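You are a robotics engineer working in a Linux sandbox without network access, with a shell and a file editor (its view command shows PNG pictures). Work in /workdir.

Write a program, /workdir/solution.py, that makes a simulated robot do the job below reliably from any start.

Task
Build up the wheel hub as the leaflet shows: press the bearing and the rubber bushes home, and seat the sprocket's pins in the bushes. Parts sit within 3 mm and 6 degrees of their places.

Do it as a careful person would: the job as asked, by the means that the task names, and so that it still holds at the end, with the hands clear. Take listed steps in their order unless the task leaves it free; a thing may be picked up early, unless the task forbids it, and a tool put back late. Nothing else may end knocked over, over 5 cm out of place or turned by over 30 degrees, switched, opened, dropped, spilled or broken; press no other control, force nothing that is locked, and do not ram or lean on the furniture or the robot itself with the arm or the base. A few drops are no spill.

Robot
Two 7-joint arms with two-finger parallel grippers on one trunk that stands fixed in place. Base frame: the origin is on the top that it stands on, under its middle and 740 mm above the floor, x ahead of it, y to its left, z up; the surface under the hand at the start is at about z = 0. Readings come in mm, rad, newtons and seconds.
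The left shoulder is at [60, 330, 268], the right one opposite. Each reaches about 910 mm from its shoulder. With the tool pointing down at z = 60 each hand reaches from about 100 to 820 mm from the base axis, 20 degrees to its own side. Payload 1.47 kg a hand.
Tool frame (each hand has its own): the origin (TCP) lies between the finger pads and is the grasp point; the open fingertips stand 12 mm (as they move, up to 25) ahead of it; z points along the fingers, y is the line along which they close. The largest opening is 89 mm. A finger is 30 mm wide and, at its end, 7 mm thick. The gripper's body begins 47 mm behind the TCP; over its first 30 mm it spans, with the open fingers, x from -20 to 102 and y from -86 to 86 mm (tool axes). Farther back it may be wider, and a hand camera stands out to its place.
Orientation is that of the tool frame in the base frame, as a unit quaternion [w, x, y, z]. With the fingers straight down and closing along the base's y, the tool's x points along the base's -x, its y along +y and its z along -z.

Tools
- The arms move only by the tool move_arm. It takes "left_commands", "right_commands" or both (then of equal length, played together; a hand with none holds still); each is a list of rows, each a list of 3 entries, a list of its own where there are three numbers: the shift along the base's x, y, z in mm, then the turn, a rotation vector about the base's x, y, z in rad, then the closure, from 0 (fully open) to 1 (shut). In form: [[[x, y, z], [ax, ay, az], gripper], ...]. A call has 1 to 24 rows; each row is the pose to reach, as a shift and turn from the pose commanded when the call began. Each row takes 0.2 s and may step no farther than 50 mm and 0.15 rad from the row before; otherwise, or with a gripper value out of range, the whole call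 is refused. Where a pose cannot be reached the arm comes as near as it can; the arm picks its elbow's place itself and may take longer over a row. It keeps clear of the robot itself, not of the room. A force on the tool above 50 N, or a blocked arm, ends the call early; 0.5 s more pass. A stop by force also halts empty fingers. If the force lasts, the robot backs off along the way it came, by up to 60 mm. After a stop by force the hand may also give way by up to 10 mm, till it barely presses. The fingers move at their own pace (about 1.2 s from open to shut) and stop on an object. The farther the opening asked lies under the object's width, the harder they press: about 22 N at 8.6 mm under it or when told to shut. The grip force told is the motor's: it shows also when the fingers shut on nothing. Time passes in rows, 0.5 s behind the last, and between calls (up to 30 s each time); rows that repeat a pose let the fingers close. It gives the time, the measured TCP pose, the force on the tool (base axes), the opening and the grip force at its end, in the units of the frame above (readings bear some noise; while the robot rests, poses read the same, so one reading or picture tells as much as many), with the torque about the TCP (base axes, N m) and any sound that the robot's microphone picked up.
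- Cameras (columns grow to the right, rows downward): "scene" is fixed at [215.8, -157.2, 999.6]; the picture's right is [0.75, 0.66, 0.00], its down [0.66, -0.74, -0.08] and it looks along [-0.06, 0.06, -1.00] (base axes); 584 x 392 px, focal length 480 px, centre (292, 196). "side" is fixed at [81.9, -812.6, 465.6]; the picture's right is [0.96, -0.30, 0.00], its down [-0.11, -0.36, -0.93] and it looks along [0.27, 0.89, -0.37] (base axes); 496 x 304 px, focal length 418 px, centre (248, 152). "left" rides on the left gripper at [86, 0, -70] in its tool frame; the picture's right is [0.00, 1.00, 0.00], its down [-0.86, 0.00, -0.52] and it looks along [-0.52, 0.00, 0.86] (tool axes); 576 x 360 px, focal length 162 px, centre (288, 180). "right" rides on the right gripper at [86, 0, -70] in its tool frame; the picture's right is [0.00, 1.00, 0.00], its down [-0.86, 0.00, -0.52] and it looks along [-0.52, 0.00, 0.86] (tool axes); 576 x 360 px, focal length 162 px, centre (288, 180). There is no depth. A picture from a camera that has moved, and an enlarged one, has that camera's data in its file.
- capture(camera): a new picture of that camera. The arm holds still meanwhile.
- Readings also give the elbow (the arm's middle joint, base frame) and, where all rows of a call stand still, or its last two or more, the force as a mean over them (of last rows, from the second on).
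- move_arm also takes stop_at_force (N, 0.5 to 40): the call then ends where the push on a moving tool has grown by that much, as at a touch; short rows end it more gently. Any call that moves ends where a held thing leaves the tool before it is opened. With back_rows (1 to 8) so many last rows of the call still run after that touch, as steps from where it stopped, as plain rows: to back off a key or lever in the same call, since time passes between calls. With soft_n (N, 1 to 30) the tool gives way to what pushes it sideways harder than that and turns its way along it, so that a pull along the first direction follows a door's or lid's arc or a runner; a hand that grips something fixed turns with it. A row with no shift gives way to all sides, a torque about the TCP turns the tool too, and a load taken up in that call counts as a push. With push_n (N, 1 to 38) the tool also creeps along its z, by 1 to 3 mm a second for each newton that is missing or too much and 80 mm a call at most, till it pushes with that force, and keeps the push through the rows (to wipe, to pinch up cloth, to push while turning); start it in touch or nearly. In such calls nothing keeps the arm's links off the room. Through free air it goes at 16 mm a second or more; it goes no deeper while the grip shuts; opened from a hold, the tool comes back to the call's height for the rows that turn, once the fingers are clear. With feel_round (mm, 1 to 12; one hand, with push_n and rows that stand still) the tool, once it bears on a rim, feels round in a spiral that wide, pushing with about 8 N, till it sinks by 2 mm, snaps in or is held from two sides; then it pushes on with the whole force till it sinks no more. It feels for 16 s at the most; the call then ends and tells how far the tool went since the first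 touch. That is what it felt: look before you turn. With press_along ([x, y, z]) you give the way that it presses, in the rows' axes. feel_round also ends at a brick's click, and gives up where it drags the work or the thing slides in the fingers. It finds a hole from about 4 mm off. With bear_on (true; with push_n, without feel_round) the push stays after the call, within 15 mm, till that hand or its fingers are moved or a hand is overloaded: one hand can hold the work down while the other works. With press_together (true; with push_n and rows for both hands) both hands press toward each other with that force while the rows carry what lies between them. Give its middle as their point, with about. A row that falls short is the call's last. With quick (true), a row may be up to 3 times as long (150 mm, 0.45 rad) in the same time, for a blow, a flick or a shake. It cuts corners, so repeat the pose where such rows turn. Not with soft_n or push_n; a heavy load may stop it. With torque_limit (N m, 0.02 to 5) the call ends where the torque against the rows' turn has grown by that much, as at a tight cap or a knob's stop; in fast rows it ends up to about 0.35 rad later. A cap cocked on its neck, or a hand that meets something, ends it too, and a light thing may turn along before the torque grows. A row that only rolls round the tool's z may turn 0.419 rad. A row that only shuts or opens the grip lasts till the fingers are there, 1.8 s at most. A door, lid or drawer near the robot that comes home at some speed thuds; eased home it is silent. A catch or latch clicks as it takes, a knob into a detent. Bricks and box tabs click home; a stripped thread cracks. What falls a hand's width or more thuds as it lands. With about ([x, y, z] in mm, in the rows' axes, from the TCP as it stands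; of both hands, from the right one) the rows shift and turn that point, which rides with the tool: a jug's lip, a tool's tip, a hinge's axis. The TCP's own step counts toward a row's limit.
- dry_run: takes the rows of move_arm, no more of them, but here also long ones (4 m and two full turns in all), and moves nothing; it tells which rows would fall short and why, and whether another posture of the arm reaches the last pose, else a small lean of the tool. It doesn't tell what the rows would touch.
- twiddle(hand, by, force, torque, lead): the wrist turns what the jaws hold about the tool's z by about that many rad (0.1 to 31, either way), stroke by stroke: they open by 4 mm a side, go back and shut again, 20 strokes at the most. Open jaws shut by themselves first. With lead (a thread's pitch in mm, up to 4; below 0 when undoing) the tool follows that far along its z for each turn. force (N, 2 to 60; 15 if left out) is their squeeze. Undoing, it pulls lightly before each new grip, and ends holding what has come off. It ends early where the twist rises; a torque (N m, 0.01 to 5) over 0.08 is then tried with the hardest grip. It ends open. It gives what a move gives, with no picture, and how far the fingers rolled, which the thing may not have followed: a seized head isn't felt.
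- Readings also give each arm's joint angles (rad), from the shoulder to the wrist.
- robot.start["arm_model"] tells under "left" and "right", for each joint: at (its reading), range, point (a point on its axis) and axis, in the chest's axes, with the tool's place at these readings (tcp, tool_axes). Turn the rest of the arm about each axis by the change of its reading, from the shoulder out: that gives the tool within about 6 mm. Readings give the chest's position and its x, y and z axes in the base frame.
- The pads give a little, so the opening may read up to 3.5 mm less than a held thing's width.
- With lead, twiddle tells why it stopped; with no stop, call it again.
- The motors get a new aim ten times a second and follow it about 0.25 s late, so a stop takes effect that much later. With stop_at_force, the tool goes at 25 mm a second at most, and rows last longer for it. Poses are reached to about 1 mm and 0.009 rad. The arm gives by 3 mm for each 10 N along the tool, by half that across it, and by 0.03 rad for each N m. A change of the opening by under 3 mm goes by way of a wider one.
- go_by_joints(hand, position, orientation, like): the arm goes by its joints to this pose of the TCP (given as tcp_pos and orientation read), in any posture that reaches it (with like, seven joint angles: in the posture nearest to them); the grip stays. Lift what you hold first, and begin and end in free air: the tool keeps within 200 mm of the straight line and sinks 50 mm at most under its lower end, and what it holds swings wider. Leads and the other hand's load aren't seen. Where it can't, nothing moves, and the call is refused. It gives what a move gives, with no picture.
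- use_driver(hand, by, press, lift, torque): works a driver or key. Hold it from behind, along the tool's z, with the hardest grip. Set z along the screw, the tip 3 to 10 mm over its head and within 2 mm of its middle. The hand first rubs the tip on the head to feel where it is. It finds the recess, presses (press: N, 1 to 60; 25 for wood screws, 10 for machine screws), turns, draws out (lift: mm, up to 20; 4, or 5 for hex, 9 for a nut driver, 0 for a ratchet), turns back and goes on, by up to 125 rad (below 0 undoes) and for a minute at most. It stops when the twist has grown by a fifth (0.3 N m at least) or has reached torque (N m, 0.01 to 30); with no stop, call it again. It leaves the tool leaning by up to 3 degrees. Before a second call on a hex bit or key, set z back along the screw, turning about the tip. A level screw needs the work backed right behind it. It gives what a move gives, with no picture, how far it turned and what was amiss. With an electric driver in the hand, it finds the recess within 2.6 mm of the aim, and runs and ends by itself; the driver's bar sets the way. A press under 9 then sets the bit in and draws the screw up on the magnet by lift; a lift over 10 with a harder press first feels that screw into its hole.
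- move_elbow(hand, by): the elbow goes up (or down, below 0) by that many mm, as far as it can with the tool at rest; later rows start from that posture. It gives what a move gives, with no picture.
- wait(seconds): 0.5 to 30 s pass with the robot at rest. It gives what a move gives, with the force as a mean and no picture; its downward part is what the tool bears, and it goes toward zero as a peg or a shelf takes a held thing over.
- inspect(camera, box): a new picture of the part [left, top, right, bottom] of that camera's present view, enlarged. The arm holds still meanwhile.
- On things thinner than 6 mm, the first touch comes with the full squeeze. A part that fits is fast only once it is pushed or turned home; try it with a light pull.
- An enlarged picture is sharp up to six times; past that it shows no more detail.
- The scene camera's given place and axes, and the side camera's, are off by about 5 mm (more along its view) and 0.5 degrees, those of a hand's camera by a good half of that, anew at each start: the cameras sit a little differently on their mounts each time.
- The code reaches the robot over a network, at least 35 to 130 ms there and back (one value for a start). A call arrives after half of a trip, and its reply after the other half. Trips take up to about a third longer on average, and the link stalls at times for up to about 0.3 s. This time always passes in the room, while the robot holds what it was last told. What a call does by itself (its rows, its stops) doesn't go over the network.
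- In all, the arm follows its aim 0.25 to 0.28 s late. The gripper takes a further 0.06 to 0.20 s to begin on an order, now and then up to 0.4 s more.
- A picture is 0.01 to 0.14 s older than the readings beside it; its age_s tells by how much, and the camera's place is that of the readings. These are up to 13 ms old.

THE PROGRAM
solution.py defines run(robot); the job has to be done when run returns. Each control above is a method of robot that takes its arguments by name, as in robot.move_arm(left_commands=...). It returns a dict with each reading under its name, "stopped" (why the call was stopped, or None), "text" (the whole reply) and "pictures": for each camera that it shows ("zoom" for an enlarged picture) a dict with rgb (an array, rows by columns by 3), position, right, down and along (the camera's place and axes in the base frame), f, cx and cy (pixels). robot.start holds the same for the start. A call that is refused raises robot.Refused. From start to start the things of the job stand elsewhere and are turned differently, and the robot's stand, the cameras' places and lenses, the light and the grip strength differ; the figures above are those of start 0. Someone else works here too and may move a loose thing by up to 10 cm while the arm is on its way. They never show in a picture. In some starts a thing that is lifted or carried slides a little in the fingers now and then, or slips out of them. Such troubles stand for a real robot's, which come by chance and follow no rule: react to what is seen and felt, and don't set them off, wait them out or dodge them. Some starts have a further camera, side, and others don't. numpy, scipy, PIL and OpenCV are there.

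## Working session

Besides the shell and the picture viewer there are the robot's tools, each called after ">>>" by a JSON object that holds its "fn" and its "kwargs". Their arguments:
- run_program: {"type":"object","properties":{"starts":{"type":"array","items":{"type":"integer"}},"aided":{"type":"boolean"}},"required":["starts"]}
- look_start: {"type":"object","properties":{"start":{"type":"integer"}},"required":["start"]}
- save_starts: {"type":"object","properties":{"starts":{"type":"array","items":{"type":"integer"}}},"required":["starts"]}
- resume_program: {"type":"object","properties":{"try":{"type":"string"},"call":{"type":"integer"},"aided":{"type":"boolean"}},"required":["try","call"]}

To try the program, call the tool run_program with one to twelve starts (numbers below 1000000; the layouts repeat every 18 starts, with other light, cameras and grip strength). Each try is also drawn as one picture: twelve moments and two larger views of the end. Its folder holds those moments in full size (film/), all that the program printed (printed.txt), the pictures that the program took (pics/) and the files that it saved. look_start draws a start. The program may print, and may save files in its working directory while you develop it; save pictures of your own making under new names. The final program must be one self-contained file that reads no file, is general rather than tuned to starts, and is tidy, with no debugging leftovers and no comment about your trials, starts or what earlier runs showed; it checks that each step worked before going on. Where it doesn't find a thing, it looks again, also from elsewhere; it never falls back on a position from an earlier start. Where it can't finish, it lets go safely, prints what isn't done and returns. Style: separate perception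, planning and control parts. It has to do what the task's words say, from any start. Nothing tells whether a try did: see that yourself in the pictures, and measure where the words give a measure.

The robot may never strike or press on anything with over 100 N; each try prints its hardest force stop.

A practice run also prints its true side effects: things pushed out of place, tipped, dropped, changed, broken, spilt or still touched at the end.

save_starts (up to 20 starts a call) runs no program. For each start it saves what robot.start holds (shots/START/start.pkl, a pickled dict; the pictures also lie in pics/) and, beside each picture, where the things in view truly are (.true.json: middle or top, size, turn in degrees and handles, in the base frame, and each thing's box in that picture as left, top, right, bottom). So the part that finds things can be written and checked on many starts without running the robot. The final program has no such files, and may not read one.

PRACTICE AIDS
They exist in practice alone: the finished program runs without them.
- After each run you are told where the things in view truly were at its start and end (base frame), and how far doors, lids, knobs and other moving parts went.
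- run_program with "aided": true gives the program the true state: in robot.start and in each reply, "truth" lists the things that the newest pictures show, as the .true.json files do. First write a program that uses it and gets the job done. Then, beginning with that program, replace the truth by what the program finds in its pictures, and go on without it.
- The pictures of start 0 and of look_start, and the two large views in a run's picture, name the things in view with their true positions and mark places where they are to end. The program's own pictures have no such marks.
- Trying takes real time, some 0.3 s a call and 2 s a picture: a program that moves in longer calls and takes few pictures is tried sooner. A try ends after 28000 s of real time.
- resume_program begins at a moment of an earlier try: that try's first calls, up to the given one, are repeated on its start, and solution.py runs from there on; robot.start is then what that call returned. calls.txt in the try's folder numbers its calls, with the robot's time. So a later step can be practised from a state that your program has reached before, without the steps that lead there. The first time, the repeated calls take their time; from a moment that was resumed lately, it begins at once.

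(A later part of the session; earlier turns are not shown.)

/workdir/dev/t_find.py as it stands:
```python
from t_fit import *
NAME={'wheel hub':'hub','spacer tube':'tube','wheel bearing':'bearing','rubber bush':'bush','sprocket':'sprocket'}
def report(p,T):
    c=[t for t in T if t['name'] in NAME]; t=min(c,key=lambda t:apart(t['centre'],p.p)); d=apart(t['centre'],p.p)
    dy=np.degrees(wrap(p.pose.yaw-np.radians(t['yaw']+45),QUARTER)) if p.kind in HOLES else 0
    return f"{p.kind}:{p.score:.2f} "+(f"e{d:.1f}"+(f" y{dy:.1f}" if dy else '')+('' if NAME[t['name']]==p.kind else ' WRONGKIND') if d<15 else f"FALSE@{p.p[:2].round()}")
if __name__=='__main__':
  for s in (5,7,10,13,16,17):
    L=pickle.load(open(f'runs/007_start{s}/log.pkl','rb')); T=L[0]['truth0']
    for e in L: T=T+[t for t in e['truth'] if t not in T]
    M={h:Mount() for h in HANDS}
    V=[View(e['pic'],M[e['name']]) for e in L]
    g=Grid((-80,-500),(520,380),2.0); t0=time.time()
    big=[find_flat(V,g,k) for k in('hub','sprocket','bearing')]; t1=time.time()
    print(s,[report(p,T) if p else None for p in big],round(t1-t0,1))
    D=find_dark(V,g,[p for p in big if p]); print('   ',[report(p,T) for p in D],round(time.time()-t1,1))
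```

```bash
cd /workdir && cat src/e_plan.py
```

```text
# ======================================================================================
# Planning
# ======================================================================================

SIDE = {"left": 1.0, "right": -1.0}
FULL_GAP = 89.0
SAFE_HEIGHT = 340.0     # of the TCP, over everything that stands on the bench
MOST_ROLL = 2.3         # of the last joint; beyond it the elbow swings out
GRIP_DEPTH = {"tube": 12.0, "bearing": 6.0, "bush": 11.0, "sprocket": 15.0}     # fingertips under the top
STANDOFF = 50.0         # from which a part is looked at before it is taken
ALL_YAWS = np.radians(np.arange(0, 360, 15))
TILTS = np.radians([0, 12, -12, 20, -20, 28, -30, -42])
DETOUR = 5.0            # cost of putting a part down to take it anew
HOPELESS = 25.0         # a cost from which on a way isn't tried


@dataclass(frozen=True)
class Aim:
    """A pose of the tool in which the fingers close along a level line."""
    p: np.ndarray
    yaw: float
    tilt: float = 0.0

    @classmethod
    def of(cls, pose):
        yaw = heading(pose.R[:, 1]) + QUARTER
        return cls(pose.p, yaw, float(np.arctan2(-pose.R[:, 2] @ ray(yaw), -pose.R[2, 2])))

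    @property
    def pose(self):
        return Pose(self.p, tool_axes(self.yaw, self.tilt))

    def back(self, by):
        return replace(self, p=self.p - by * self.pose.R[:, 2])

    def at(self, z):
        return replace(self, p=at_height(self.p, z))

    def arm_heading(self, hand):
        return heading(self.back(150).p - SHOULDER[hand])

    def roll(self, hand):
        """How far the hand is turned from the plane of its arm."""
        return wrap(self.yaw - self.arm_heading(hand))

    def within_roll(self, hand):
        """The same pose, with the yaw counted the way that the last joint can turn."""
        return replace(self, yaw=self.arm_heading(hand) + self.roll(hand))


@dataclass(frozen=True)
class Load:
    """A part in the hand, with its pose in the tool's frame."""
    kind: str
    pose: Pose

    def at(self, tool):
        return Part(self.kind, tool @ self.pose)

    @property
    def tilt(self):
        """The tilt of the tool at which the part is upright."""
        return wrap(np.arctan2(-self.pose.R[0, 2], -self.pose.R[2, 2]), np.pi)

    def aim(self, p, yaw, tilt):
        """The tool that holds the part's middle at p."""
        return Aim(p - tool_axes(yaw, tilt) @ self.pose.p, yaw, tilt)

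    def overhang(self, tool):
        """How far the part stands out under the fingertips."""
        return lowest_tip(tool, grip_width(self.kind)) - self.at(tool).foot


@dataclass(frozen=True)
class Way:
    """A way to do something: with which hand, in what pose, and how wide its fingers stand."""
    cost: float
    hand: str
    aim: Aim
    gap: float


def grip_width(kind):
    return 2 * (BOSS_RADIUS if kind == "sprocket" else SIZE[kind][0])


def lowest_tip(tool, gap):
    return tool.apply([[x, 0, fingertip(gap)] for x in (-15, 15)])[:, 2].min()


def footprint(part):
    radius, _, height = SIZE[part.kind]
    return HUB_FLANGE if part.kind == "hub" else np.hypot(radius, height / 2) if part.lying else radius


@lru_cache(maxsize=None)
def hand_surface(gap):
    solids = hand_solids(ORIGIN, gap)
    return np.concatenate([solid.surface(6 if k < 6 else 12) for k, solid in enumerate(solids)])


class Scene:
    """What is known of the bench: the hub with what sits in it, the loose parts, and
    everything else as a cloud of points."""

    def __init__(self):
        self.hub = None
        self.seated = []        # poses in the hub's frame
        self.loose = []
        self.cloud = np.zeros((0, 3))
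        self.tree = None
        self.failures = []      # ways that didn't work out

    def assembly(self):
        return [self.hub, *carried(self.seated, self.hub.pose)]

    def parts(self):
        return self.loose + (self.assembly() if self.hub else [])

    def map_obstacles(self, points):
        """Keep the raised points that are neither the robot's nor a part's."""
        for solid in POST:
            points = points[solid.distance(points) > 15]
        for shoulder in SHOULDER.values():
            points = points[np.hypot(*(points - shoulder)[:, :2].T) > np.interp(points[:, 2], [120, 220], [85, 170])]
        cells, counts = np.unique(np.round(points / 5).astype(int), axis=0, return_counts=True)
        self.cloud = 5.0 * cells[counts > 1]
        self.explain(self.parts())

    def explain(self, parts):
        """Take the points of these parts out of the cloud, and stand the rest on the table."""
        for part in parts:
            level = np.c_[self.cloud[:, :2], np.zeros(len(self.cloud))] - at_height(part.p, 0)
            self.cloud = self.cloud[np.linalg.norm(level, axis=1) > footprint(part) + 12]
        if len(self.cloud):
            self.cloud = self.cloud[cKDTree(self.cloud).query_ball_point(self.cloud, 13, return_length=True) >= 8]
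        columns = [self.cloud - drop * UP for drop in range(0, 280, 10)]
        points = np.unique(np.concatenate([column[column[:, 2] > 0] for column in columns]), axis=0)
        self.tree = cKDTree(points) if len(points) else None

    def room(self, tool, gap, load=None, touching=()):
        """How much nearer the hand and its load could safely come to anything, up to 30 mm.
        Parts that they are meant to touch don't count."""
        points = tool.apply(hand_surface(int(round(gap))))
        room = points[np.abs(tool.local(points)[:, 2]) > 30, 2].min() - 8
        if load:
            points = np.concatenate([points] + [solid.surface(8) for solid in part_solids(load.at(tool))])
        if self.tree:
            room = min(room, self.tree.query(points, distance_upper_bound=45)[0].min() - 12)
        solids = [(solid, 6) for solid in POST + ARM_BASES]
        solids += [(solid, 3) for part in self.parts() if all(apart(part.p, other.p) > 1 for other in touching)
                   for solid in part_solids(part)]
        for solid, margin in solids:
            if solid.distance(tool.p) < 220:
                room = min(room, solid.distance(points).min() - margin)
        return float(min(room, 30.0))


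def arm_room(hand, tool):
    """How far the arm is from being folded right up, or from meeting the other one's shoulder."""
    wrist, other = np.array([0, 0, -WRIST_BACK]), SHOULDER[OTHER[hand]]
    x, y, z = tool.local(SHOULDER[hand]) - wrist
    return min(np.hypot(np.hypot(x, y) - WRIST_OFFSET, z) - 135,
               apart(tool.apply(wrist), other) - 180, apart(tool.apply(CAMERA), other) - 120)


def cramped(room):
    """Cost of having only this much room."""
    return max(0.0, 20 - room) / 8 + (10 - 2 * room if room < 0 else 0.0)


def awkward(hand, aim):
    """Cost of a posture: a wrist near its stop, a folded or stretched arm, a reach across."""
    reach, roll = apart(aim.back(150).p, SHOULDER[hand]), abs(aim.roll(hand))
    return (8 * max(0.0, roll - MOST_ROLL + 0.3) + 0.1 * roll + 3 * abs(aim.tilt) + cramped(arm_room(hand, aim.pose))
            + max(0.0, reach - 560) / 40 + max(0.0, -SIDE[hand] * aim.p[1]) / 250)


def rate(scene, aims, gaps, touching=(), hands=HANDS):
    """The ways to come down to these aims, the cheapest first. The fingers stand as wide as there is room for."""
    def effort(hand, aim):
        failed = [way.aim for way in scene.failures if way.hand == hand and apart(way.aim.p, aim.p) < 40]
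        again = sum(4 * np.exp(-4 * wrap(aim.yaw - other.yaw) ** 2 - 30 * (aim.tilt - other.tilt) ** 2) for other in failed)
        return max(awkward(hand, aim), awkward(hand, aim.back(STANDOFF))) + again

    ways = []
    for aim in aims:
        efforts = {hand: effort(hand, aim) for hand in hands}
        for gap in gaps if min(efforts.values()) < HOPELESS else ():
            room = min(scene.room(aim.back(by).pose, gap, touching=touching) for by in (0, STANDOFF))
            ways += [Way(cramped(room) + (gaps[0] - gap) / 15 + efforts[hand], hand, aim.within_roll(hand), gap) for hand in hands]
            if room > 8:
                break
    return cheapest(ways)


def cheapest(ways, now=None):
    """The ways that are worth trying, in order; from a pose that the hand has now, turning costs too."""
    return sorted((way for way in ways if way.cost < HOPELESS),
                  key=lambda way: way.cost + (0.3 * abs(way.aim.yaw - now.yaw) if now else 0))


def grip_aim(part, yaw, tilt):
    """The tool round a part that stands or lies, with the fingers clear of what it rests on."""
    width = grip_width(part.kind)
    floor = part.foot + (NUT_TOP if part.kind == "sprocket" else 0)
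    if part.lying:
        corner = floor + 2.5
        centre = part.p + (SIZE[part.kind][2] / 2 + 2 - 30 * np.cos(tilt)) * ray(yaw) * (tilt < 0)
    else:
        corner = max(part.top - GRIP_DEPTH[part.kind] - 6 * abs(np.sin(tilt)), floor + 2.5)
        centre = part.p
    aim = Aim(centre - tool_axes(yaw, tilt) @ [np.sign(tilt) * 6, 0, fingertip(width)], yaw, tilt)
    return replace(aim, p=aim.p + (corner - lowest_tip(aim.pose, width)) * UP)


def placings(scene, load, home, hands=HANDS, yaws=ALL_YAWS):
    """Ways to put a held part into its place in the hub."""
    if abs(load.tilt) > 0.6 or load.overhang(Aim(home.p, 0.0, load.tilt).pose) < 3.2:
        return []
    aims = [load.aim(home.p, yaw, load.tilt) for yaw in yaws]
    aims = [aim.at(aim.p[2] + max(0.0, HUB_TOP + 1.5 - lowest_tip(aim.pose, grip_width(load.kind)))) for aim in aims]
    return rate(scene, aims, [grip_width(load.kind) + 12], scene.assembly(), hands)


def grasps(scene, part, home):
    """Ways to take a part, with the cost of then getting it to its place."""
    def least(ways, hand):
        return min((way.cost for way in ways if way.hand == hand), default=HOPELESS)

    width, ways, direct = grip_width(part.kind), [], HOPELESS
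    for tilt in TILTS if part.kind != "sprocket" else TILTS[:5]:
        if ways and ways[0].cost < 6 * abs(tilt):
            break
        load = Load(part.kind, grip_aim(part, 0.0, tilt).pose.inverse() @ part.pose)
        onward = placings(scene, load, home, yaws=ALL_YAWS[::2])
        direct = min(direct, *(least(onward, hand) for hand in HANDS))
        ways = cheapest(ways + [replace(way, cost=way.cost + min(least(onward, way.hand), direct + DETOUR)) for way in
                                rate(scene, [grip_aim(part, yaw, tilt) for yaw in ALL_YAWS], [width + 22, width + 10], [part])])
    return ways


def pressings(scene, home):
    """Ways to press on a part with the shut fingertips. Tilted, they bear with an edge, beside its bore."""
    aims = []
    for tilt in TILTS[:3]:
        tip = np.array([np.sign(tilt) * (15 - SIZE[home.kind][1]), 0, fingertip(0)])
        aims += [Aim(home.p - tool_axes(yaw, tilt) @ tip, yaw, tilt) for yaw in ALL_YAWS]
    aims = [aim.at(aim.p[2] + home.top - lowest_tip(aim.pose, 0)) for aim in aims]
    return rate(scene, aims, [0.0], scene.assembly())


def lookouts(scene, hand, place, height):
    """Poses from which the camera looks down on a place."""
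    return rate(scene, [Aim(at_height(place - 20 * ray(yaw), height), yaw) for yaw in ALL_YAWS], [FULL_GAP], hands=[hand])


def calibration_aims(scene, hand):
    """Three poses over the hub, turned well apart, from which the camera sees it whole."""
    ways = []
    for height in (140, 170, 210):
        ways = cheapest(ways + [replace(way, cost=way.cost + (height - 140) / 20) for way in lookouts(scene, hand, scene.hub.p, height)])
    best = {}
    for way in ways:
        best.setdefault(round(wrap(way.aim.yaw), 2), way)
    triple = min(combinations(best.values(), 3), default=(),
                 key=lambda triple: sum(way.cost for way in triple) + 6 * np.linalg.norm(ray([way.aim.yaw for way in triple]).mean(0)))
    return sorted((way.aim for way in triple), key=lambda aim: SIDE[hand] * aim.yaw)


def trace(hand, corners, step=40.0, swing=0.13):
    """Poses from corner to corner, a row apart, that keep away from the arm's own foot."""
    poses = []
    for a, b in zip(corners, corners[1:]):
        nearest = min(230.0, apart(a.p, SHOULDER[hand]), apart(b.p, SHOULDER[hand]))
        length = max(np.linalg.norm(b.p - a.p) / step, np.hypot(b.yaw - a.yaw, b.tilt - a.tilt) / swing)
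        shares = np.linspace(0, 1, 101)
        out = a.p + shares[:, None] * (b.p - a.p) - SHOULDER[hand]
        out[:, :2] *= np.maximum(1, nearest / np.hypot(*out[:, :2].T))[:, None]
        rows = np.r_[0, np.maximum(np.linalg.norm(np.diff(out, axis=0), axis=1) / step, length / 100).cumsum()]
        for share in np.interp(np.linspace(0, rows[-1], int(np.ceil(rows[-1] - 0.01)) + 1), rows, shares)[1:]:
            p = SHOULDER[hand] + [np.interp(share, shares, column) for column in out.T]
            poses.append(Aim(p, a.yaw + share * (b.yaw - a.yaw), a.tilt + share * (b.tilt - a.tilt)).pose)
    return poses or [corners[-1].pose]


def route(scene, hand, start, goal, gap, load=None):
    """Corners of a way to the goal that keeps clear of everything, and its least room."""
    def room_at(pose):
        return min(scene.room(pose, gap, load), arm_room(hand, pose) + 10)

    goal = goal.within_roll(hand)
    high = max(start.p[2], goal.p[2])
    heights = [z for z in (high, high + 30, high + 70, high + 130) if z < SAFE_HEIGHT] + [max(high, SAFE_HEIGHT)]
    middle = np.array([190.0, (start.p[1] + goal.p[1]) / 2 * 0.7, 0.0])
    wanted = min(15.0, room_at(start.pose), room_at(goal.pose)) - 1
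    best, best_room = None, -np.inf
    for z in heights:
        a, b = start.at(z), goal.at(z)
        ways = [[a, b], [a, replace(a, p=b.p), b], [a, replace(b, p=a.p), b],
                [a, replace(a, p=at_height(middle, z)), replace(b, p=at_height(middle, z)), b]]
        for way in ways:
            corners, room = [start, *way, goal], np.inf
            for pose in trace(hand, corners, 22.0, 0.18):
                room = min(room, room_at(pose))
                if room <= best_room:
                    break
            if room > best_room:
                best, best_room = corners, room
            if best_room >= wanted:
                return best, best_room
    return best, best_room


def survey_stations(shift):
    """Poses of both hands for the pictures of the whole bench, in groups of three for stereo."""
    groups = []
    for x, forward in ((385, -50), (75, 50)):
        group = []
        for dx, dy in ((0, 0), (forward, 0), (forward, 50)):
            aims = {}
            for hand, y in (("left", 100), ("right", -130 if x < 200 else -170)):
                yaw = -SIDE[hand] * np.radians(150)
                camera = np.array([x + dx, y + SIDE[hand] * dy, SAFE_HEIGHT]) + np.array(shift) * [1, SIDE[hand], 1]
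                aims[hand] = Aim(camera - CAMERA[0] * ray(yaw), yaw)
            group.append(aims)
        groups.append(group)
    return groups


def parking(hand):
    return Aim(np.array([260.0, SIDE[hand] * 590, SAFE_HEIGHT + 20]), -SIDE[hand] * 0.2)


def past_load(aim, hub):
    """The pose drawn back so that the camera sees the hub past a wide part in the hand."""
    camera, along = aim.pose.apply(CAMERA), aim.pose.R[:, 2]
    seen = camera + along * (HUB_TOP - camera[2]) / along[2]
    return replace(aim, p=aim.p + at_height(hub.p - seen, 0) + 6 * ray(aim.yaw))


def slot(hub, kind, pocket=0):
    """The part where it belongs, in the hub's frame."""
    place = PITCH * ray(pocket * QUARTER) if kind == "bush" else np.zeros(3)
    return standing(kind, place, floor=HOME[kind] - hub.p[2])


def line_up(tool, load, home):
    """The pose of the tool, turned as little as can be, in which its load is at home."""
    axes = load.at(tool).pose.R
    axis = axes[:, 2] * np.sign(axes[2, 2])
    normal = np.cross(axis, UP)
    correction = turn(unit(normal) * np.arcsin(np.linalg.norm(normal)))
    if load.kind == "sprocket":
        correction = turn(wrap(home.pose.yaw - heading((correction @ axes)[:, 0]), QUARTER) * UP) @ correction
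    return Pose(home.p - correction @ tool.R @ load.pose.p, correction @ tool.R)


def free_spots(scene, near, kind, most=4):
    """Places on the table with room all round them, where both hands can work."""
    places = Grid((130, -300), (370, 240), 15.0).points(5).reshape(-1, 3)
    solids = POST[:1] + ARM_BASES + [solid for part in scene.parts() for solid in part_solids(part)]
    gaps = np.min([solid.distance(places) for solid in solids], 0)
    if scene.tree:
        gaps = np.minimum(gaps, scene.tree.query(places + 15 * UP)[0] - 15)
    folded = np.max([240 - np.linalg.norm((places - shoulder)[:, :2], axis=1) for shoulder in SHOULDER.values()], 0)
    costs = (np.maximum(0, 70 + SIZE[kind][0] - gaps) + np.maximum(0, folded)) / 10 + np.linalg.norm((places - near)[:, :2], axis=1) / 200
    spots = []
    for k in np.argsort(costs):
        if len(spots) < most and gaps[k] > SIZE[kind][0] + 10 and all(apart(places[k], spot) > 50 for spot in spots):
            spots.append(places[k])
    return spots


def depositings(scene, hand, load, now):
    """Ways to put a held part on the table: upright if the hand can tilt that far, else as it is."""
    for tilt in (load.tilt, now.tilt):
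        ways = []
        for order, spot in enumerate(free_spots(scene, now.p, load.kind) if -1.2 < tilt < 0.6 else ()):
            aims = [load.aim(spot, yaw, tilt) for yaw in ALL_YAWS]
            aims = [aim.at(aim.p[2] - min(load.at(aim.pose).foot, lowest_tip(aim.pose, grip_width(load.kind)) - 1.5)) for aim in aims]
            ways += [replace(way, cost=way.cost + order / 2) for way in rate(scene, aims, [grip_width(load.kind) + 16], hands=[hand])]
        if cheapest(ways):
            return cheapest(ways, now)
    return []
```

```bash
cd /workdir && cat src/f_arms.py src/g_job.py
```

```text
# ======================================================================================
# Control: the arms and their cameras
# ======================================================================================

class Setback(Exception):
    """A step didn't work out; it can be tried again."""


class Dropped(Setback):
    """The part has left the fingers."""


class Arms:
    """The robot's calls, in terms of poses."""

    def __init__(self, robot):
        self.robot = robot
        self.reading = robot.start
        self.opening = {hand: self.gap(hand) for hand in HANDS}
        self.load = dict.fromkeys(HANDS)
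        self.mount = {hand: Mount() for hand in HANDS}
        self.lens = {}
        self.sounds = []

    def pose(self, hand):
        w, x, y, z = self.reading[hand + "_orientation"]
        return Pose(np.array(self.reading[hand + "_tcp_pos"], float), Rotation.from_quat([x, y, z, w]).as_matrix())

    def aim(self, hand):
        """The present pose, with the yaw counted as the last joint has turned."""
        aim = Aim.of(self.pose(hand))
        turned = aim.arm_heading(hand) + SIDE[hand] * self.reading[hand + "_joint angles"][6]
        return replace(aim, yaw=turned + wrap(aim.yaw - turned))

    def gap(self, hand):
        return float(self.reading[hand + "_finger_gap"])

    def push(self, hand):
        return float(self.reading[hand + "_contact_force"][2])

    def rows(self, hand, poses, base):
        closure = float(np.clip(1 - self.opening[hand] / FULL_GAP, 0, 1))
        return [[(pose.p - base.p).tolist(), rotvec(pose.R @ base.R.T).tolist(), closure] for pose in poses]

    def send(self, commands, **options):
        """One call; gives why it was stopped, if it was."""
        self.reading = self.robot.move_arm(**{hand + "_commands": rows for hand, rows in commands.items()}, **options)
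        if self.reading.get("heard"):
            self.sounds.append(str(self.reading["heard"]))
        for hand in HANDS:
            load = self.load[hand]
            if load and (self.gap(hand) < 0.5 * grip_width(load.kind) or "left the" in str(self.reading["stopped"])):
                self.load[hand] = None
                raise Dropped(f"the {load.kind} slipped out of the {hand} hand")
        return self.reading["stopped"]

    def follow(self, paths, rest=2, **options):
        """Run through poses that are a row apart, with one hand or both."""
        count = max(len(path) for path in paths.values()) + rest
        paths = {hand: path + [path[-1]] * (count - len(path)) for hand, path in paths.items()}
        bases = {hand: self.pose(hand) for hand in paths}
        for first in range(0, count, 22):
            pieces = {hand: path[first:first + 22] for hand, path in paths.items()}
            stopped = self.send({hand: self.rows(hand, pieces[hand], bases[hand]) for hand in paths}, **options)
            if stopped:
                return stopped
            bases = {hand: piece[-1] for hand, piece in pieces.items()}
        return None

    def line(self, hand, goal, step=30.0, rest=2, **options):
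        """Straight to a pose nearby."""
        start = self.pose(hand)
        shift, swing = goal.p - start.p, rotvec(goal.R @ start.R.T)
        count = int(max(np.linalg.norm(shift) / step, np.linalg.norm(swing) / 0.12)) + 1
        poses = [Pose(start.p + share * shift, turn(share * swing) @ start.R) for share in np.linspace(0, 1, count + 1)[1:]]
        return self.follow({hand: poses}, rest, **options)

    def settle(self, hand, goal, within=0.6):
        """To a pose nearby, corrected till the hand is really there."""
        stopped = self.line(hand, goal, 12.0)
        for _ in range(3):
            now = self.pose(hand)
            if stopped or (apart(now.p, goal.p) < within and abs(now.p[2] - goal.p[2]) < 1.2):
                break
            stopped = self.line(hand, Pose(now.p + 0.65 * (goal.p - now.p), goal.R), rest=1)
        if stopped or np.linalg.norm(self.pose(hand).p - goal.p) > 4:
            raise Setback(f"the {hand} hand didn't get to its place")

    def feel_to(self, hand, goal, force, step=4.0):
        """Slowly to a pose, till something is touched; tells whether it was."""
        return bool(self.line(hand, goal, step, rest=1, stop_at_force=force))

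    def bear_down(self, hand, force, rows=5, **options):
        self.send({hand: self.rows(hand, [ORIGIN] * rows, ORIGIN)}, push_n=force, press_along=[0, 0, -1], **options)

    def fingers(self, hand, opening):
        self.opening[hand] = opening
        self.send({hand: self.rows(hand, [ORIGIN] * 2, ORIGIN)})

    def lift_elbow(self, hand):
        """The arm lets its elbow drift sideways as it works; this puts it back on top."""
        self.reading = self.robot.move_elbow(hand=hand, by=150)

    def reaches(self, hand, corners):
        """Whether the arm could go by these corners."""
        poses = trace(hand, corners, 120.0, 0.6)[-24:]
        try:
            reply = self.robot.dry_run(**{hand + "_commands": self.rows(hand, poses, self.pose(hand))})
        except self.robot.Refused:
            return False
        return not any("fall short" in key and value for key, value in reply.items())

    def whole_view(self, hand):
        """The hand camera's picture at the start, with the camera's pose in the tool's frame."""
        if hand not in self.lens:
            view = View(self.robot.capture(camera=hand)["pictures"][hand], self.mount[hand])
            self.lens[hand] = view, self.pose(hand).inverse() @ view.given
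        return self.lens[hand]

    def picture(self, hand, box):
        """An enlarged picture of a box, given in shares of the hand camera's view."""
        whole, in_tool = self.whole_view(hand)
        pixels = np.round(np.array(box) * np.tile(whole.size, 2)).astype(int).tolist()
        picture = self.robot.inspect(camera=hand, box=pixels)["pictures"]["zoom"]
        return HandView(picture, self.mount[hand], in_tool, self.gap(hand))

    def look(self, hand, point, radius):
        """An enlarged picture of what lies within radius of a point."""
        whole, in_tool = self.whole_view(hand)
        camera = self.pose(hand) @ in_tool
        v = camera.local(point + radius * np.r_[ray(np.arange(12) * np.pi / 6), [UP / 3, -UP / 3]])
        shares = (whole.centre + whole.f * v[:, :2] / np.maximum(v[:, 2:], 10)) / whole.size
        low, high = np.clip(shares.min(0), 0, 1), np.clip(shares.max(0), 0, 1)
        half = np.clip((high - low).max(), 1 / 6, 1) / 2
        middle = np.clip((low + high) / 2, half, 1 - half)
        return self.picture(hand, np.r_[middle - half, middle + half])


# ======================================================================================
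# Control: the job
# ======================================================================================

STEPS = ["tube", "bearing", "bush", "bush", "bush", "bush", "sprocket"]     # the leaflet's order
ATTEMPTS = 8
DOWNWARD = (0.236, 0.0, 0.764, 0.528)       # the piece of a hand camera's view that is under it
BENCH = ((-90, -520), (540, 400))


class Job:
    def __init__(self, robot):
        self.arms = Arms(robot)
        self.scene = Scene()
        self.surveys = 0
        self.hand = None        # the hand that is at work, while the other is parked
        self.way = None         # the way that is being tried

    # ---- getting about

    def rise(self, hand):
        """Out of the work and up to the safe height."""
        aim = self.arms.aim(hand)
        if aim.p[2] < SAFE_HEIGHT - 5:
            clear = aim.back(40) if abs(aim.tilt) > 0.1 else aim
            self.arms.follow({hand: trace(hand, [aim, clear, clear.at(SAFE_HEIGHT)])}, rest=0)

    def fly(self, goals):
        """Both hands, or one, at the safe height."""
        paths = {hand: trace(hand, [self.arms.aim(hand), goal.within_roll(hand)]) for hand, goal in goals.items()}
        if self.arms.follow(paths, rest=3):
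            raise Setback("an arm was stopped on its way")

    def take_over(self, hand):
        if hand != self.hand:
            self.rise(OTHER[hand])
            self.fly({OTHER[hand]: parking(OTHER[hand])})
            self.arms.lift_elbow(OTHER[hand])
            self.hand = hand

    def travel(self, hand, goal, opening=None):
        load = self.arms.load[hand]
        if opening is not None:
            self.arms.opening[hand] = opening
        gap = grip_width(load.kind) if load else max(self.arms.opening[hand], self.arms.gap(hand))
        corners, _ = route(self.scene, hand, self.arms.aim(hand), goal, gap, load)
        if self.arms.follow({hand: trace(hand, corners, 25.0 if load else 40.0)}, rest=3):
            raise Setback(f"the {hand} arm was stopped on its way")
        if np.linalg.norm(self.arms.pose(hand).p - goal.p) > 15:
            raise Setback(f"the {hand} arm fell short")

    def first_in_reach(self, ways):
        """The first of the ways that its arm can go; the hand at work is preferred a little."""
        ways = sorted(ways, key=lambda way: way.cost + (0.3 * abs(way.aim.yaw - self.arms.aim(way.hand).yaw)
                                                        if way.hand == self.hand else 1.0))
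        for hand in dict.fromkeys(way.hand for way in ways):
            self.take_over(hand)
            for way in [way for way in ways if way.hand == hand][:12]:
                start, over = self.arms.aim(hand), way.aim.back(STANDOFF)
                height = max(start.p[2], over.p[2] + 60)
                if self.arms.reaches(hand, [start, start.at(height), over.at(height), over, way.aim]):
                    self.way = way
                    return way
                self.scene.failures.append(way)
        return None

    # ---- looking

    def survey(self):
        """Look over the whole bench with both hands; each time from a little elsewhere."""
        arms, scene = self.arms, self.scene
        shift = [(0, 0, 0), (-30, 60, 30), (40, -20, 60), (0, 140, 60)][self.surveys % 4]
        self.surveys += 1
        self.hand = None
        for hand in HANDS:
            self.rise(hand)
            arms.opening[hand] = FULL_GAP
        stereo = []
        for group in survey_stations(shift):
            shots = []
            for goals in group:
                self.fly(goals)
                if not shots:
                    for hand in HANDS:
                        arms.lift_elbow(hand)
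                shots.append([arms.picture(hand, DOWNWARD) for hand in HANDS])
            stereo += [(middle, [first, last]) for first, middle, last in zip(*shots)]
        views = [view for reference, partners in stereo for view in (reference, *partners)]
        clouds = [(reference, raised_points(reference, partners)) for reference, partners in stereo]
        grid = Grid(*BENCH, 2.0)
        scene.loose = []
        if not self.locate_hub(views, grid):
            raise Setback("the hub wasn't found")
        scene.map_obstacles(np.concatenate([view.camera.apply(points) for view, points in clouds]))
        for hand in HANDS:
            if not arms.mount[hand].measured:
                self.calibrate(hand)
        scene.loose = find_parts(views, grid, scene.assembly())
        scene.map_obstacles(np.concatenate([view.camera.apply(points) for view, points in clouds]))

    def locate_hub(self, views, grid):
        """Search pictures for the hub; what sits in it tells which way it is turned."""
        hub = find_flat(views, grid, "hub")
        if hub:
            turns = [Pose(hub.p, turn(k * QUARTER * UP) @ hub.pose.R) for k in range(4)]
            fits = [fit(views, [Part("hub", pose), *carried(self.scene.seated, pose)]) for pose in turns]
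            self.scene.hub = best_of(fits)
        return bool(hub)

    def see_hub(self, hand):
        """Measure the hub from where the hand is; gives the picture, or None if the hub isn't there."""
        arms, scene = self.arms, self.scene
        load = arms.load[hand]
        view = arms.look(hand, at_height(scene.hub.p, HUB_TOP), 66)
        others = [load.at(view.tool)] if load else []
        play = ON_TABLE if view.mount.measured else (30, 30, 10, 0.02, 0.02, 0.3)
        hub = fit([view], slide_onto([view], scene.assembly(), 12, others=others), play, others=others, reaches=(5, 2.5, 1.2, 0.7))
        if hub.score < 0.6:
            return None
        scene.hub = standing("hub", hub.p, hub.pose.yaw, score=hub.score)
        return view

    def seek_hub(self, hand):
        """The hub has been moved: look about from higher up."""
        place, views = self.scene.hub.p, []
        for height in (215, 260):
            ways = cheapest(lookouts(self.scene, hand, place, height), self.arms.aim(hand))
            self.travel(hand, ways[0].aim if ways else self.arms.aim(hand).at(height))
            views.append(self.arms.picture(hand, (0.17, 0.0, 0.83, 0.66)))
        if not self.locate_hub(views, Grid(place - 190, place + 190, 2.0)):
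            self.scene.loose = []
            raise Setback("the hub isn't where it was")

    def calibrate(self, hand):
        """Find how the hand's camera sits, from pictures of the hub taken all round it."""
        arms, scene = self.arms, self.scene
        self.take_over(hand)
        for _ in range(3):
            views = []
            for aim in calibration_aims(scene, hand):
                self.travel(hand, aim, FULL_GAP)
                views.append(self.see_hub(hand))
                if not views[-1]:
                    self.seek_hub(hand)
                    break
            if views and all(views):
                mount = arms.mount[hand]
                hub = fit(views, scene.assembly(), mount=mount, reaches=(7, 5, 3, 2, 1.2, 0.7))
                if min(fit([view], [hub], reaches=()).score for view in views) > 0.6:
                    scene.hub, mount.measured = hub, True
                    return
                mount.offset = np.zeros(6)
        raise Setback(f"the {hand} camera couldn't be calibrated")

    def see_load(self, hand, foot=None):
        """Measure how the part sits in the fingers; a touch may have told the height of its foot."""
        arms = self.arms
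        load = arms.load[hand]
        view = arms.look(hand, load.at(arms.pose(hand)).p, SIZE[load.kind][0] + 14)
        part = load.at(view.tool)
        if foot is None:
            part = fit_in_hand(view, part)
        else:
            part = fit_at_height(view, replace(part, pose=part.pose.shifted((foot - part.foot) * UP)))
        if part.score < 0.35:
            raise Setback(f"the {load.kind} can't be made out in the hand")
        arms.load[hand] = Load(load.kind, view.tool.inverse() @ part.pose)

    # ---- handling

    def in_hub(self, target):
        return carried([target], self.scene.hub.pose)[0]

    def choose(self, kind):
        """The part to take next: of the clearest, the one nearest to the hand at work."""
        needed = STEPS[len(self.scene.seated):].count(kind)
        parts = sorted((part for part in self.scene.loose if part.kind == kind), key=lambda part: -part.score)[:needed]
        return max(parts, key=lambda part: SIDE[self.hand or "left"] * part.p[1], default=None)

    def pick(self, part, target):
        """Take a loose part."""
        arms, scene = self.arms, self.scene
        way = self.first_in_reach(grasps(scene, part, self.in_hub(target)))
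        if not way:
            scene.loose.remove(part)
            raise Setback(f"neither hand can take the {part.kind}")
        hand = way.hand
        self.travel(hand, way.aim.back(STANDOFF), way.gap)
        view = arms.look(hand, part.p, SIZE[part.kind][0] + 22)
        scene.loose.remove(part)
        seen = confirm([view], part)
        if seen:
            scene.loose.append(seen)
        if not seen or seen.kind != part.kind:
            raise Setback(f"the {part.kind} isn't where it was")
        aim = grip_aim(seen, way.aim.yaw, way.aim.tilt)
        arms.settle(hand, aim.back(STANDOFF - 15).pose, 1.0)
        if arms.feel_to(hand, aim.pose, 6):
            arms.line(hand, aim.back(STANDOFF).pose)
            raise Setback(f"the fingers met something on their way to the {part.kind}")
        arms.settle(hand, aim.pose, 1.0)
        arms.fingers(hand, 0.0)
        scene.loose.remove(seen)
        if abs(arms.gap(hand) - grip_width(part.kind) + 0.5) > 2.5:
            arms.fingers(hand, way.gap)
            arms.line(hand, aim.back(STANDOFF).pose)
            raise Setback(f"the fingers didn't close on the {part.kind}")
        in_hand = arms.pose(hand).inverse() @ seen.pose
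        arms.load[hand] = Load(part.kind, Pose(in_hand.p * [1, 0, 1], in_hand.R))
        arms.line(hand, aim.back(STANDOFF).pose, 15.0, rest=0)

    def put_down(self, hand):
        """Put the held part on a free spot of the table."""
        arms, scene = self.arms, self.scene
        load = arms.load[hand]
        way = self.first_in_reach(depositings(scene, hand, load, arms.aim(hand)))
        if not way:
            raise Setback(f"there is no room to put the {load.kind} down")
        aim = way.aim
        self.travel(hand, aim.at(aim.p[2] + 25))
        if not arms.feel_to(hand, aim.at(aim.p[2] + 3).pose, 3):
            arms.feel_to(hand, aim.at(aim.p[2] - 1.5).pose, 2, step=0.8)
        part = load.at(arms.pose(hand))
        arms.load[hand] = None
        arms.fingers(hand, way.gap)
        arms.line(hand, aim.back(STANDOFF).pose, 15.0, rest=0)
        scene.loose.append(lying(part.kind, part.p, heading(part.pose.R[:, 2]), score=1.0) if part.lying
                           else standing(part.kind, part.p, part.pose.yaw, score=1.0))

    def hover(self, hand, target):
        """Bring the held part over its place in the hub and measure both; tells whether the hand can put it there."""
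        arms, scene = self.arms, self.scene
        for _ in range(3):
            load, home = arms.load[hand], self.in_hub(target)
            yaws = ALL_YAWS
            if load.kind == "sprocket":
                yaws = home.pose.yaw - load.at(Aim(home.p, 0.0, load.tilt).pose).pose.yaw + QUARTER * np.arange(4)
            way = self.first_in_reach(placings(scene, load, home, [hand], yaws))
            if not way:
                return False
            aim = load.aim(home.p + (max(RIM[load.kind], HUB_TOP) + 28 - home.foot) * UP, way.aim.yaw, way.aim.tilt)
            self.travel(hand, past_load(aim, scene.hub) if load.kind == "sprocket" else aim)
            if not self.see_hub(hand):
                self.seek_hub(hand)
            elif apart(self.in_hub(target).p, home.p) < 15:
                if load.kind == "sprocket":
                    self.travel(hand, aim)
                self.see_load(hand)
                return True
        raise Setback("the hub couldn't be measured")

    def insert(self, hand, target):
        """Lower the held part into its place as far as the fingers allow; tells whether it went in."""
        arms = self.arms
        load, home = arms.load[hand], self.in_hub(target)
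        kind = load.kind
        lined_up = line_up(arms.pose(hand), load, home)

        def with_foot_at(z):
            return lined_up.shifted((z - home.foot) * UP)

        def foot():
            return load.at(arms.pose(hand)).foot

        deepest = max(home.foot, HUB_TOP + 1.5 - load.overhang(lined_up))
        entered = min(RIM[kind] - 1.5, max(deepest + 2.5, RIM[kind] - 7))
        over = max(RIM[kind], HUB_TOP)
        arms.settle(hand, with_foot_at(over + 6))
        touched = arms.feel_to(hand, with_foot_at(deepest - 2 * (kind == "sprocket")), 4, step=2.0)
        for _ in range(3):
            before = foot()
            if before > entered or kind == "sprocket" and touched and before > home.foot + 1.5:
                arms.bear_down(hand, 6, rows=8)
            if foot() > before - 1:
                break
        if foot() < entered and (touched if kind == "sprocket" else self.see_hub(hand) and apart(self.in_hub(target).p, home.p) < 4):
            return True
        arms.line(hand, with_foot_at(over + 28), 10.0)
        return False

    def let_go(self, hand):
        arms = self.arms
        kind = arms.load[hand].kind
        arms.load[hand] = None
        arms.fingers(hand, grip_width(kind) + 12)
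        arms.line(hand, arms.pose(hand).shifted(40 * UP), 15.0, rest=0)

    def sits(self, hand, target):
        """Whether a picture shows the part in its place."""
        home = self.in_hub(target)
        view = self.arms.look(hand, at_height(home.p, home.top), SIZE[home.kind][0] + 14)
        return fit_seated(view, home)

    def press_home(self, target):
        """Press on the part with the shut fingertips; it is home when its top is where it belongs."""
        arms = self.arms
        home = self.in_hub(target)
        way = self.first_in_reach(pressings(self.scene, home))
        if not way:
            raise Setback(f"neither hand can press on the {home.kind}")
        hand, aim = way.hand, way.aim
        self.travel(hand, aim.at(aim.p[2] + 30), 0.0)
        arms.fingers(hand, 0.0)
        arms.settle(hand, aim.at(aim.p[2] + 16).pose, 1.0)
        arms.sounds.clear()
        touched = arms.feel_to(hand, aim.at(aim.p[2] - 4).pose, 5, step=2.0)
        for force in (14, 26):
            if touched:
                arms.bear_down(hand, force, rows=6)
            proud = lowest_tip(arms.pose(hand), 0) - home.top
            if abs(proud) < 1.5 and (arms.sounds or home.kind == "sprocket"):
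                break
        arms.line(hand, aim.at(aim.p[2] + 45).pose, 15.0)
        if not touched or abs(proud) > 1.5:
            raise Setback(f"the {home.kind} isn't home")

    def next_slot(self, kind):
        pocket = sum(part.kind == "bush" for part in self.scene.seated)
        return slot(self.scene.hub, kind, pocket)

    def bring(self, kind):
        """Fetch a part and leave it in its place in the hub."""
        arms, scene = self.arms, self.scene
        for _ in range(5):
            if not (self.hand and arms.load[self.hand]):
                if not scene.hub or not self.choose(kind):
                    self.survey()
                if not self.choose(kind):
                    raise Setback(f"no {kind} was found")
                self.pick(self.choose(kind), self.next_slot(kind))
            hand, target = self.hand, self.next_slot(kind)
            if not self.hover(hand, target):
                self.put_down(hand)
            elif self.insert(hand, target):
                self.let_go(hand)
                self.sits(hand, target)
                scene.seated.append(target)
                return
            else:
                raise Setback(f"the {kind} didn't go in")
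        raise Setback(f"the {kind} couldn't be brought to the hub")

    def do_step(self, index):
        if len(self.scene.seated) == index:
            self.bring(STEPS[index])
        if STEPS[index] != "tube":
            self.press_home(self.scene.seated[index])

    def finish(self):
        for hand in HANDS:
            if self.arms.load[hand]:
                self.put_down(hand)
            self.rise(hand)

    def work(self):
        """Do the steps in their order; gives those that aren't done."""
        for index, kind in enumerate(STEPS):
            for _ in range(ATTEMPTS):
                self.way = None
                try:
                    self.do_step(index)
                    break
                except Setback as setback:
                    print(f"{kind}: {setback}")
                    self.scene.failures += filter(None, [self.way])
            else:
                return STEPS[index:]
        return []


def run(robot):
    job = Job(robot)
    undone = job.work()
    job.finish()
    print("Not done: " + ", ".join(undone) if undone else "The hub is built up.")
```

```bash
cd /workdir && cat dev/shim.py dev/replay.py dev/ctx.sh dev/brief.sh build.py; ls runs
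```

```text
# ---- development trace
import time as _time, pickle as _pickle, traceback as _tb
np.set_printoptions(precision=1, suppress=True, linewidth=200)
_T = {'log': [], 'truth': [], 'depth': 0, 'views': [], 'n': 0}
_NAME = {'wheel hub': 'hub', 'spacer tube': 'tube', 'wheel bearing': 'bearing', 'rubber bush': 'bush', 'sprocket': 'sprocket'}
def _log(*a):
    _T['log'].append('  ' * _T['depth'] + ' '.join(str(x) for x in a))
def _s(x):
    if isinstance(x, Part):
        t = [t for t in _T['truth'] if _NAME.get(t['name']) == x.kind]
        e = ''
        if t:
            t = min(t, key=lambda t: np.linalg.norm(t['centre'] - x.p))
            e = f" true{t['centre']} tilt{t['tilt']}" + (f" yaw{(t['yaw'] + 45) % 90:.0f}" if x.kind in HOLES else '')
        return f"<{x.kind} {x.p} lean{np.degrees(x.pose.lean):.1f} yaw{np.degrees(x.pose.yaw) % 90:.1f} s{x.score:.2f}{e}>"
    if isinstance(x, Aim): return f"Aim({x.p} {np.degrees(x.yaw):.0f} {np.degrees(x.tilt):.0f})"
    if isinstance(x, Way): return f'Way({x.cost:.1f} {x.hand} {_s(x.aim)} {x.gap:.0f})'
    if isinstance(x, list) and x and isinstance(x[0], Way): return f'{len(x)} ways'
    if isinstance(x, Pose): return f"Pose({x.p})"
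    if isinstance(x, (list, tuple)): return '[' + ', '.join(_s(v) for v in x) + ']'
    if isinstance(x, View): return 'View'
    if isinstance(x, float): return f'{x:.1f}'
    return str(x)[:60]
class _Robot:
    def __init__(s, r): s._r = r; s.start = r.start; s.Refused = r.Refused
    def __getattr__(s, name):
        f = getattr(s._r, name)
        def call(**kw):
            _T['n'] += 1
            r = f(**kw)
            if r.get('truth') and r.get('pictures'): _T['truth'] = r['truth']
            if name == 'move_arm':
                o = {k: v for k, v in kw.items() if 'commands' not in k}
                hs = [h for h in HANDS if h + '_commands' in kw]
                _log(f"#{_T['n']} t{r['t']}", len(kw[hs[0] + '_commands']), o or '', *[f"{h[0]} {np.array(r[h + '_tcp_pos'])} F{np.array(r[h + '_contact_force'])} gap{r[h + '_finger_gap']} j7 {r[h + '_joint angles'][6]:.1f} el{r[h + '_elbow'][2]:.0f},{r[h + '_joint angles'][2]:.1f}" for h in hs],
                     str(r['stopped'] or '')[:150], *[f'{k[:30]}:{str(v)[:110]}' for k, v in r.items() if not k.startswith(('left_', 'right_', 'chest', 'stop')) and 'joints allow' not in k and k not in ('t', 'text', 'truth', 'pictures')])
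            elif name == 'dry_run':
                if 'every row' not in r['text']: _log(f"#{_T['n']} dry", r['text'][:200].replace('\n', ' '))
            elif name == 'move_elbow': _log(f"#{_T['n']} t{r['t']}", name, kw, r[kw['hand'] + '_joint angles'], r[kw['hand'] + '_elbow'], r[kw['hand'] + '_tcp_pos'], r['stopped'])
            else: _log(f"#{_T['n']}", name, *kw.values())
            return r
        return call
def _trace(owner, name, after=None):
    f = owner[name] if isinstance(owner, dict) else getattr(owner, name)
    def g(*a, **k):
        _log(name, *[_s(x) for x in a[0 if isinstance(owner, dict) else 1:] if not isinstance(x, (Scene, Grid))])
        _T['depth'] += 1; t0 = _time.process_time()
        try:
            r = f(*a, **k)
            if r is not None or after: _log('->', _s(r), after(*a) if after else '', f'cpu{_time.process_time() - t0:.1f}')
            return r
        except Exception as e:
            _log('!!', repr(e)); raise
        finally: _T['depth'] -= 1
    if isinstance(owner, dict): owner[name] = g
    else: setattr(owner, name, g)
_after = {'see_hub': lambda j, *a: _s(j.scene.hub), 'survey': lambda j: _s(j.scene.parts()),
          'calibrate': lambda j, h: f'{j.arms.mount[h].offset[:3]} {np.degrees(j.arms.mount[h].offset[3:])} ' + _s(j.scene.hub),
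          'see_load': lambda j, h, *a: f'inhand {j.arms.load[h].pose.p}' if j.arms.load[h] else ''}
for _n, _f in list(vars(Job).items()):
    if callable(_f) and not _n.startswith('_') and _n not in ('choose', 'next_slot', 'rise', 'fly', 'work', 'in_hub', 'take_over'): _trace(Job, _n, _after.get(_n))
for _n in ('confirm', 'fit_in_hand', 'fit_at_height'): _trace(globals(), _n)
_route = route
def route(*a):
    c, room = _route(*a); _log('route', len(c), f'z{c[2].p[2]:.0f} room {room:.0f}'); return c, room
_picture = Arms.picture
def _pic(self, hand, box):
    v = _picture(self, hand, box)
    ok, jpg = cv2.imencode('.png', v.rgb.astype('uint8')[..., ::-1])
    l = self.load[hand]
    _T['views'].append(dict(n=_T['n'], hand=hand, png=jpg, given=(v.given.p, v.given.R), f=v.f, centre=v.centre, tool=(v.tool.p, v.tool.R), gap=self.gap(hand),
                            truth=_T['truth'], load=l and (l.kind, l.pose.p, l.pose.R)))
    _T['arms'] = self
    return v
Arms.picture = _pic
_run = run
def run(robot):
    _T['truth'] = robot.start.get('truth', [])
    try:
        _run(_Robot(robot))
    except Exception:
        print(_tb.format_exc()[-900:])
    finally:
        open('trace.txt', 'w').write('\n'.join(_T['log']))
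        _pickle.dump(dict(views=_T['views'], mounts={h: m.offset for h, m in _T['arms'].mount.items()}), open('views.pkl', 'wb'))
from t_find import *
def load(run,calibrated=True):
    D=pickle.load(open(f'/workdir/runs/{run}/views.pkl','rb')); M={h:Mount() for h in HANDS}; V={}
    if calibrated:
        for h in HANDS: M[h].offset=D['mounts'][h]
    for e in D['views']:
        R=e['given'][1]
        v=View(dict(rgb=cv2.imdecode(e['png'],1)[...,::-1],position=e['given'][0],right=R[:,0],down=R[:,1],along=R[:,2],f=e['f'],cx=e['centre'][0]+.5,cy=e['centre'][1]+.5),M[e['hand']])
        v.tool=Pose(*e['tool']); v.screens+=finger_solids(v.tool,e['gap']); v.truth=e['truth']; v.hand=e['hand']; v.gap=e['gap']
        v.load=e['load'] and Load(e['load'][0],Pose(*e['load'][1:])); V[e['n']]=v
    return V,M
def show(run,ns,cols=3,scale=.8):
    V,_=load(run); ims=[]
    for n in ns:
        im=np.clip(255*(V[n].rgb/255)**.75,0,255).astype('uint8').copy(); cv2.putText(im,str(n),(4,16),0,.6,(255,255,0),1); ims.append(im)
    sheet(ims,cols,scale=scale)
if __name__=='__main__': show(sys.argv[1],eval(sys.argv[2]),*[eval(a) for a in sys.argv[3:]])
#!/bin/bash
# ctx.sh RUN PATTERN BEFORE AFTER [width]
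grep -B${3:-6} -A${4:-1} -E "$2" runs/$1/trace.txt | sed -E 's/ cpu[0-9.]+//; s/^ +/ /; s/stopped in row ([0-9]+) \((left|right) hand\): /S\1:/; s/the force on the tool changed by as much as was asked; the commanded pose now lies[^{]*/touch /; s/ j7 [-0-9.]+ el[-0-9,.]+//; s/, .press_along.: \[0, 0, -1\]//; s/  +/ /g; s/stop_at_force/saf/' | cut -c1-${5:-230}
#!/bin/bash
# key lines of a trace
grep -E "^mount_part|!!|heard|stopped in|push_n|-> View <hub|inhand|^ +-> <|^  survey|search_round|put_down|-> \[(left|right)|dry [^e]|left the|slip" runs/$1/trace.txt | sed -E 's/ cpu[0-9.]+//; s/^ +/ /; s/stopped in row [0-9]+ \((left|right) hand\): /S:/; s/the force on the tool changed by as much as was asked.*/touch/; s/ j7 [-0-9.]+ el[-0-9,.]+//' | cut -c1-${2:-170}
import sys,glob
s=''.join(open(f).read() for f in sorted(glob.glob('/workdir/src/*.py')))
for x in sys.argv[1:]: s+='\n\n'+open(f'/workdir/dev/{x}.py').read()
compile(s,'solution.py','exec'); open('/workdir/solution.py','w').write(s); print(len(s.splitlines()),'lines')
002_start0
003_start0
004_start0
005_start0
006_start0
007_start10
007_start13
007_start16
007_start17
007_start5
007_start7
008_start0
008_start7
009_start0
009_start7
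010_start7
011_start1
011_start2
011_start3
011_start4
011_start5
011_start6
```

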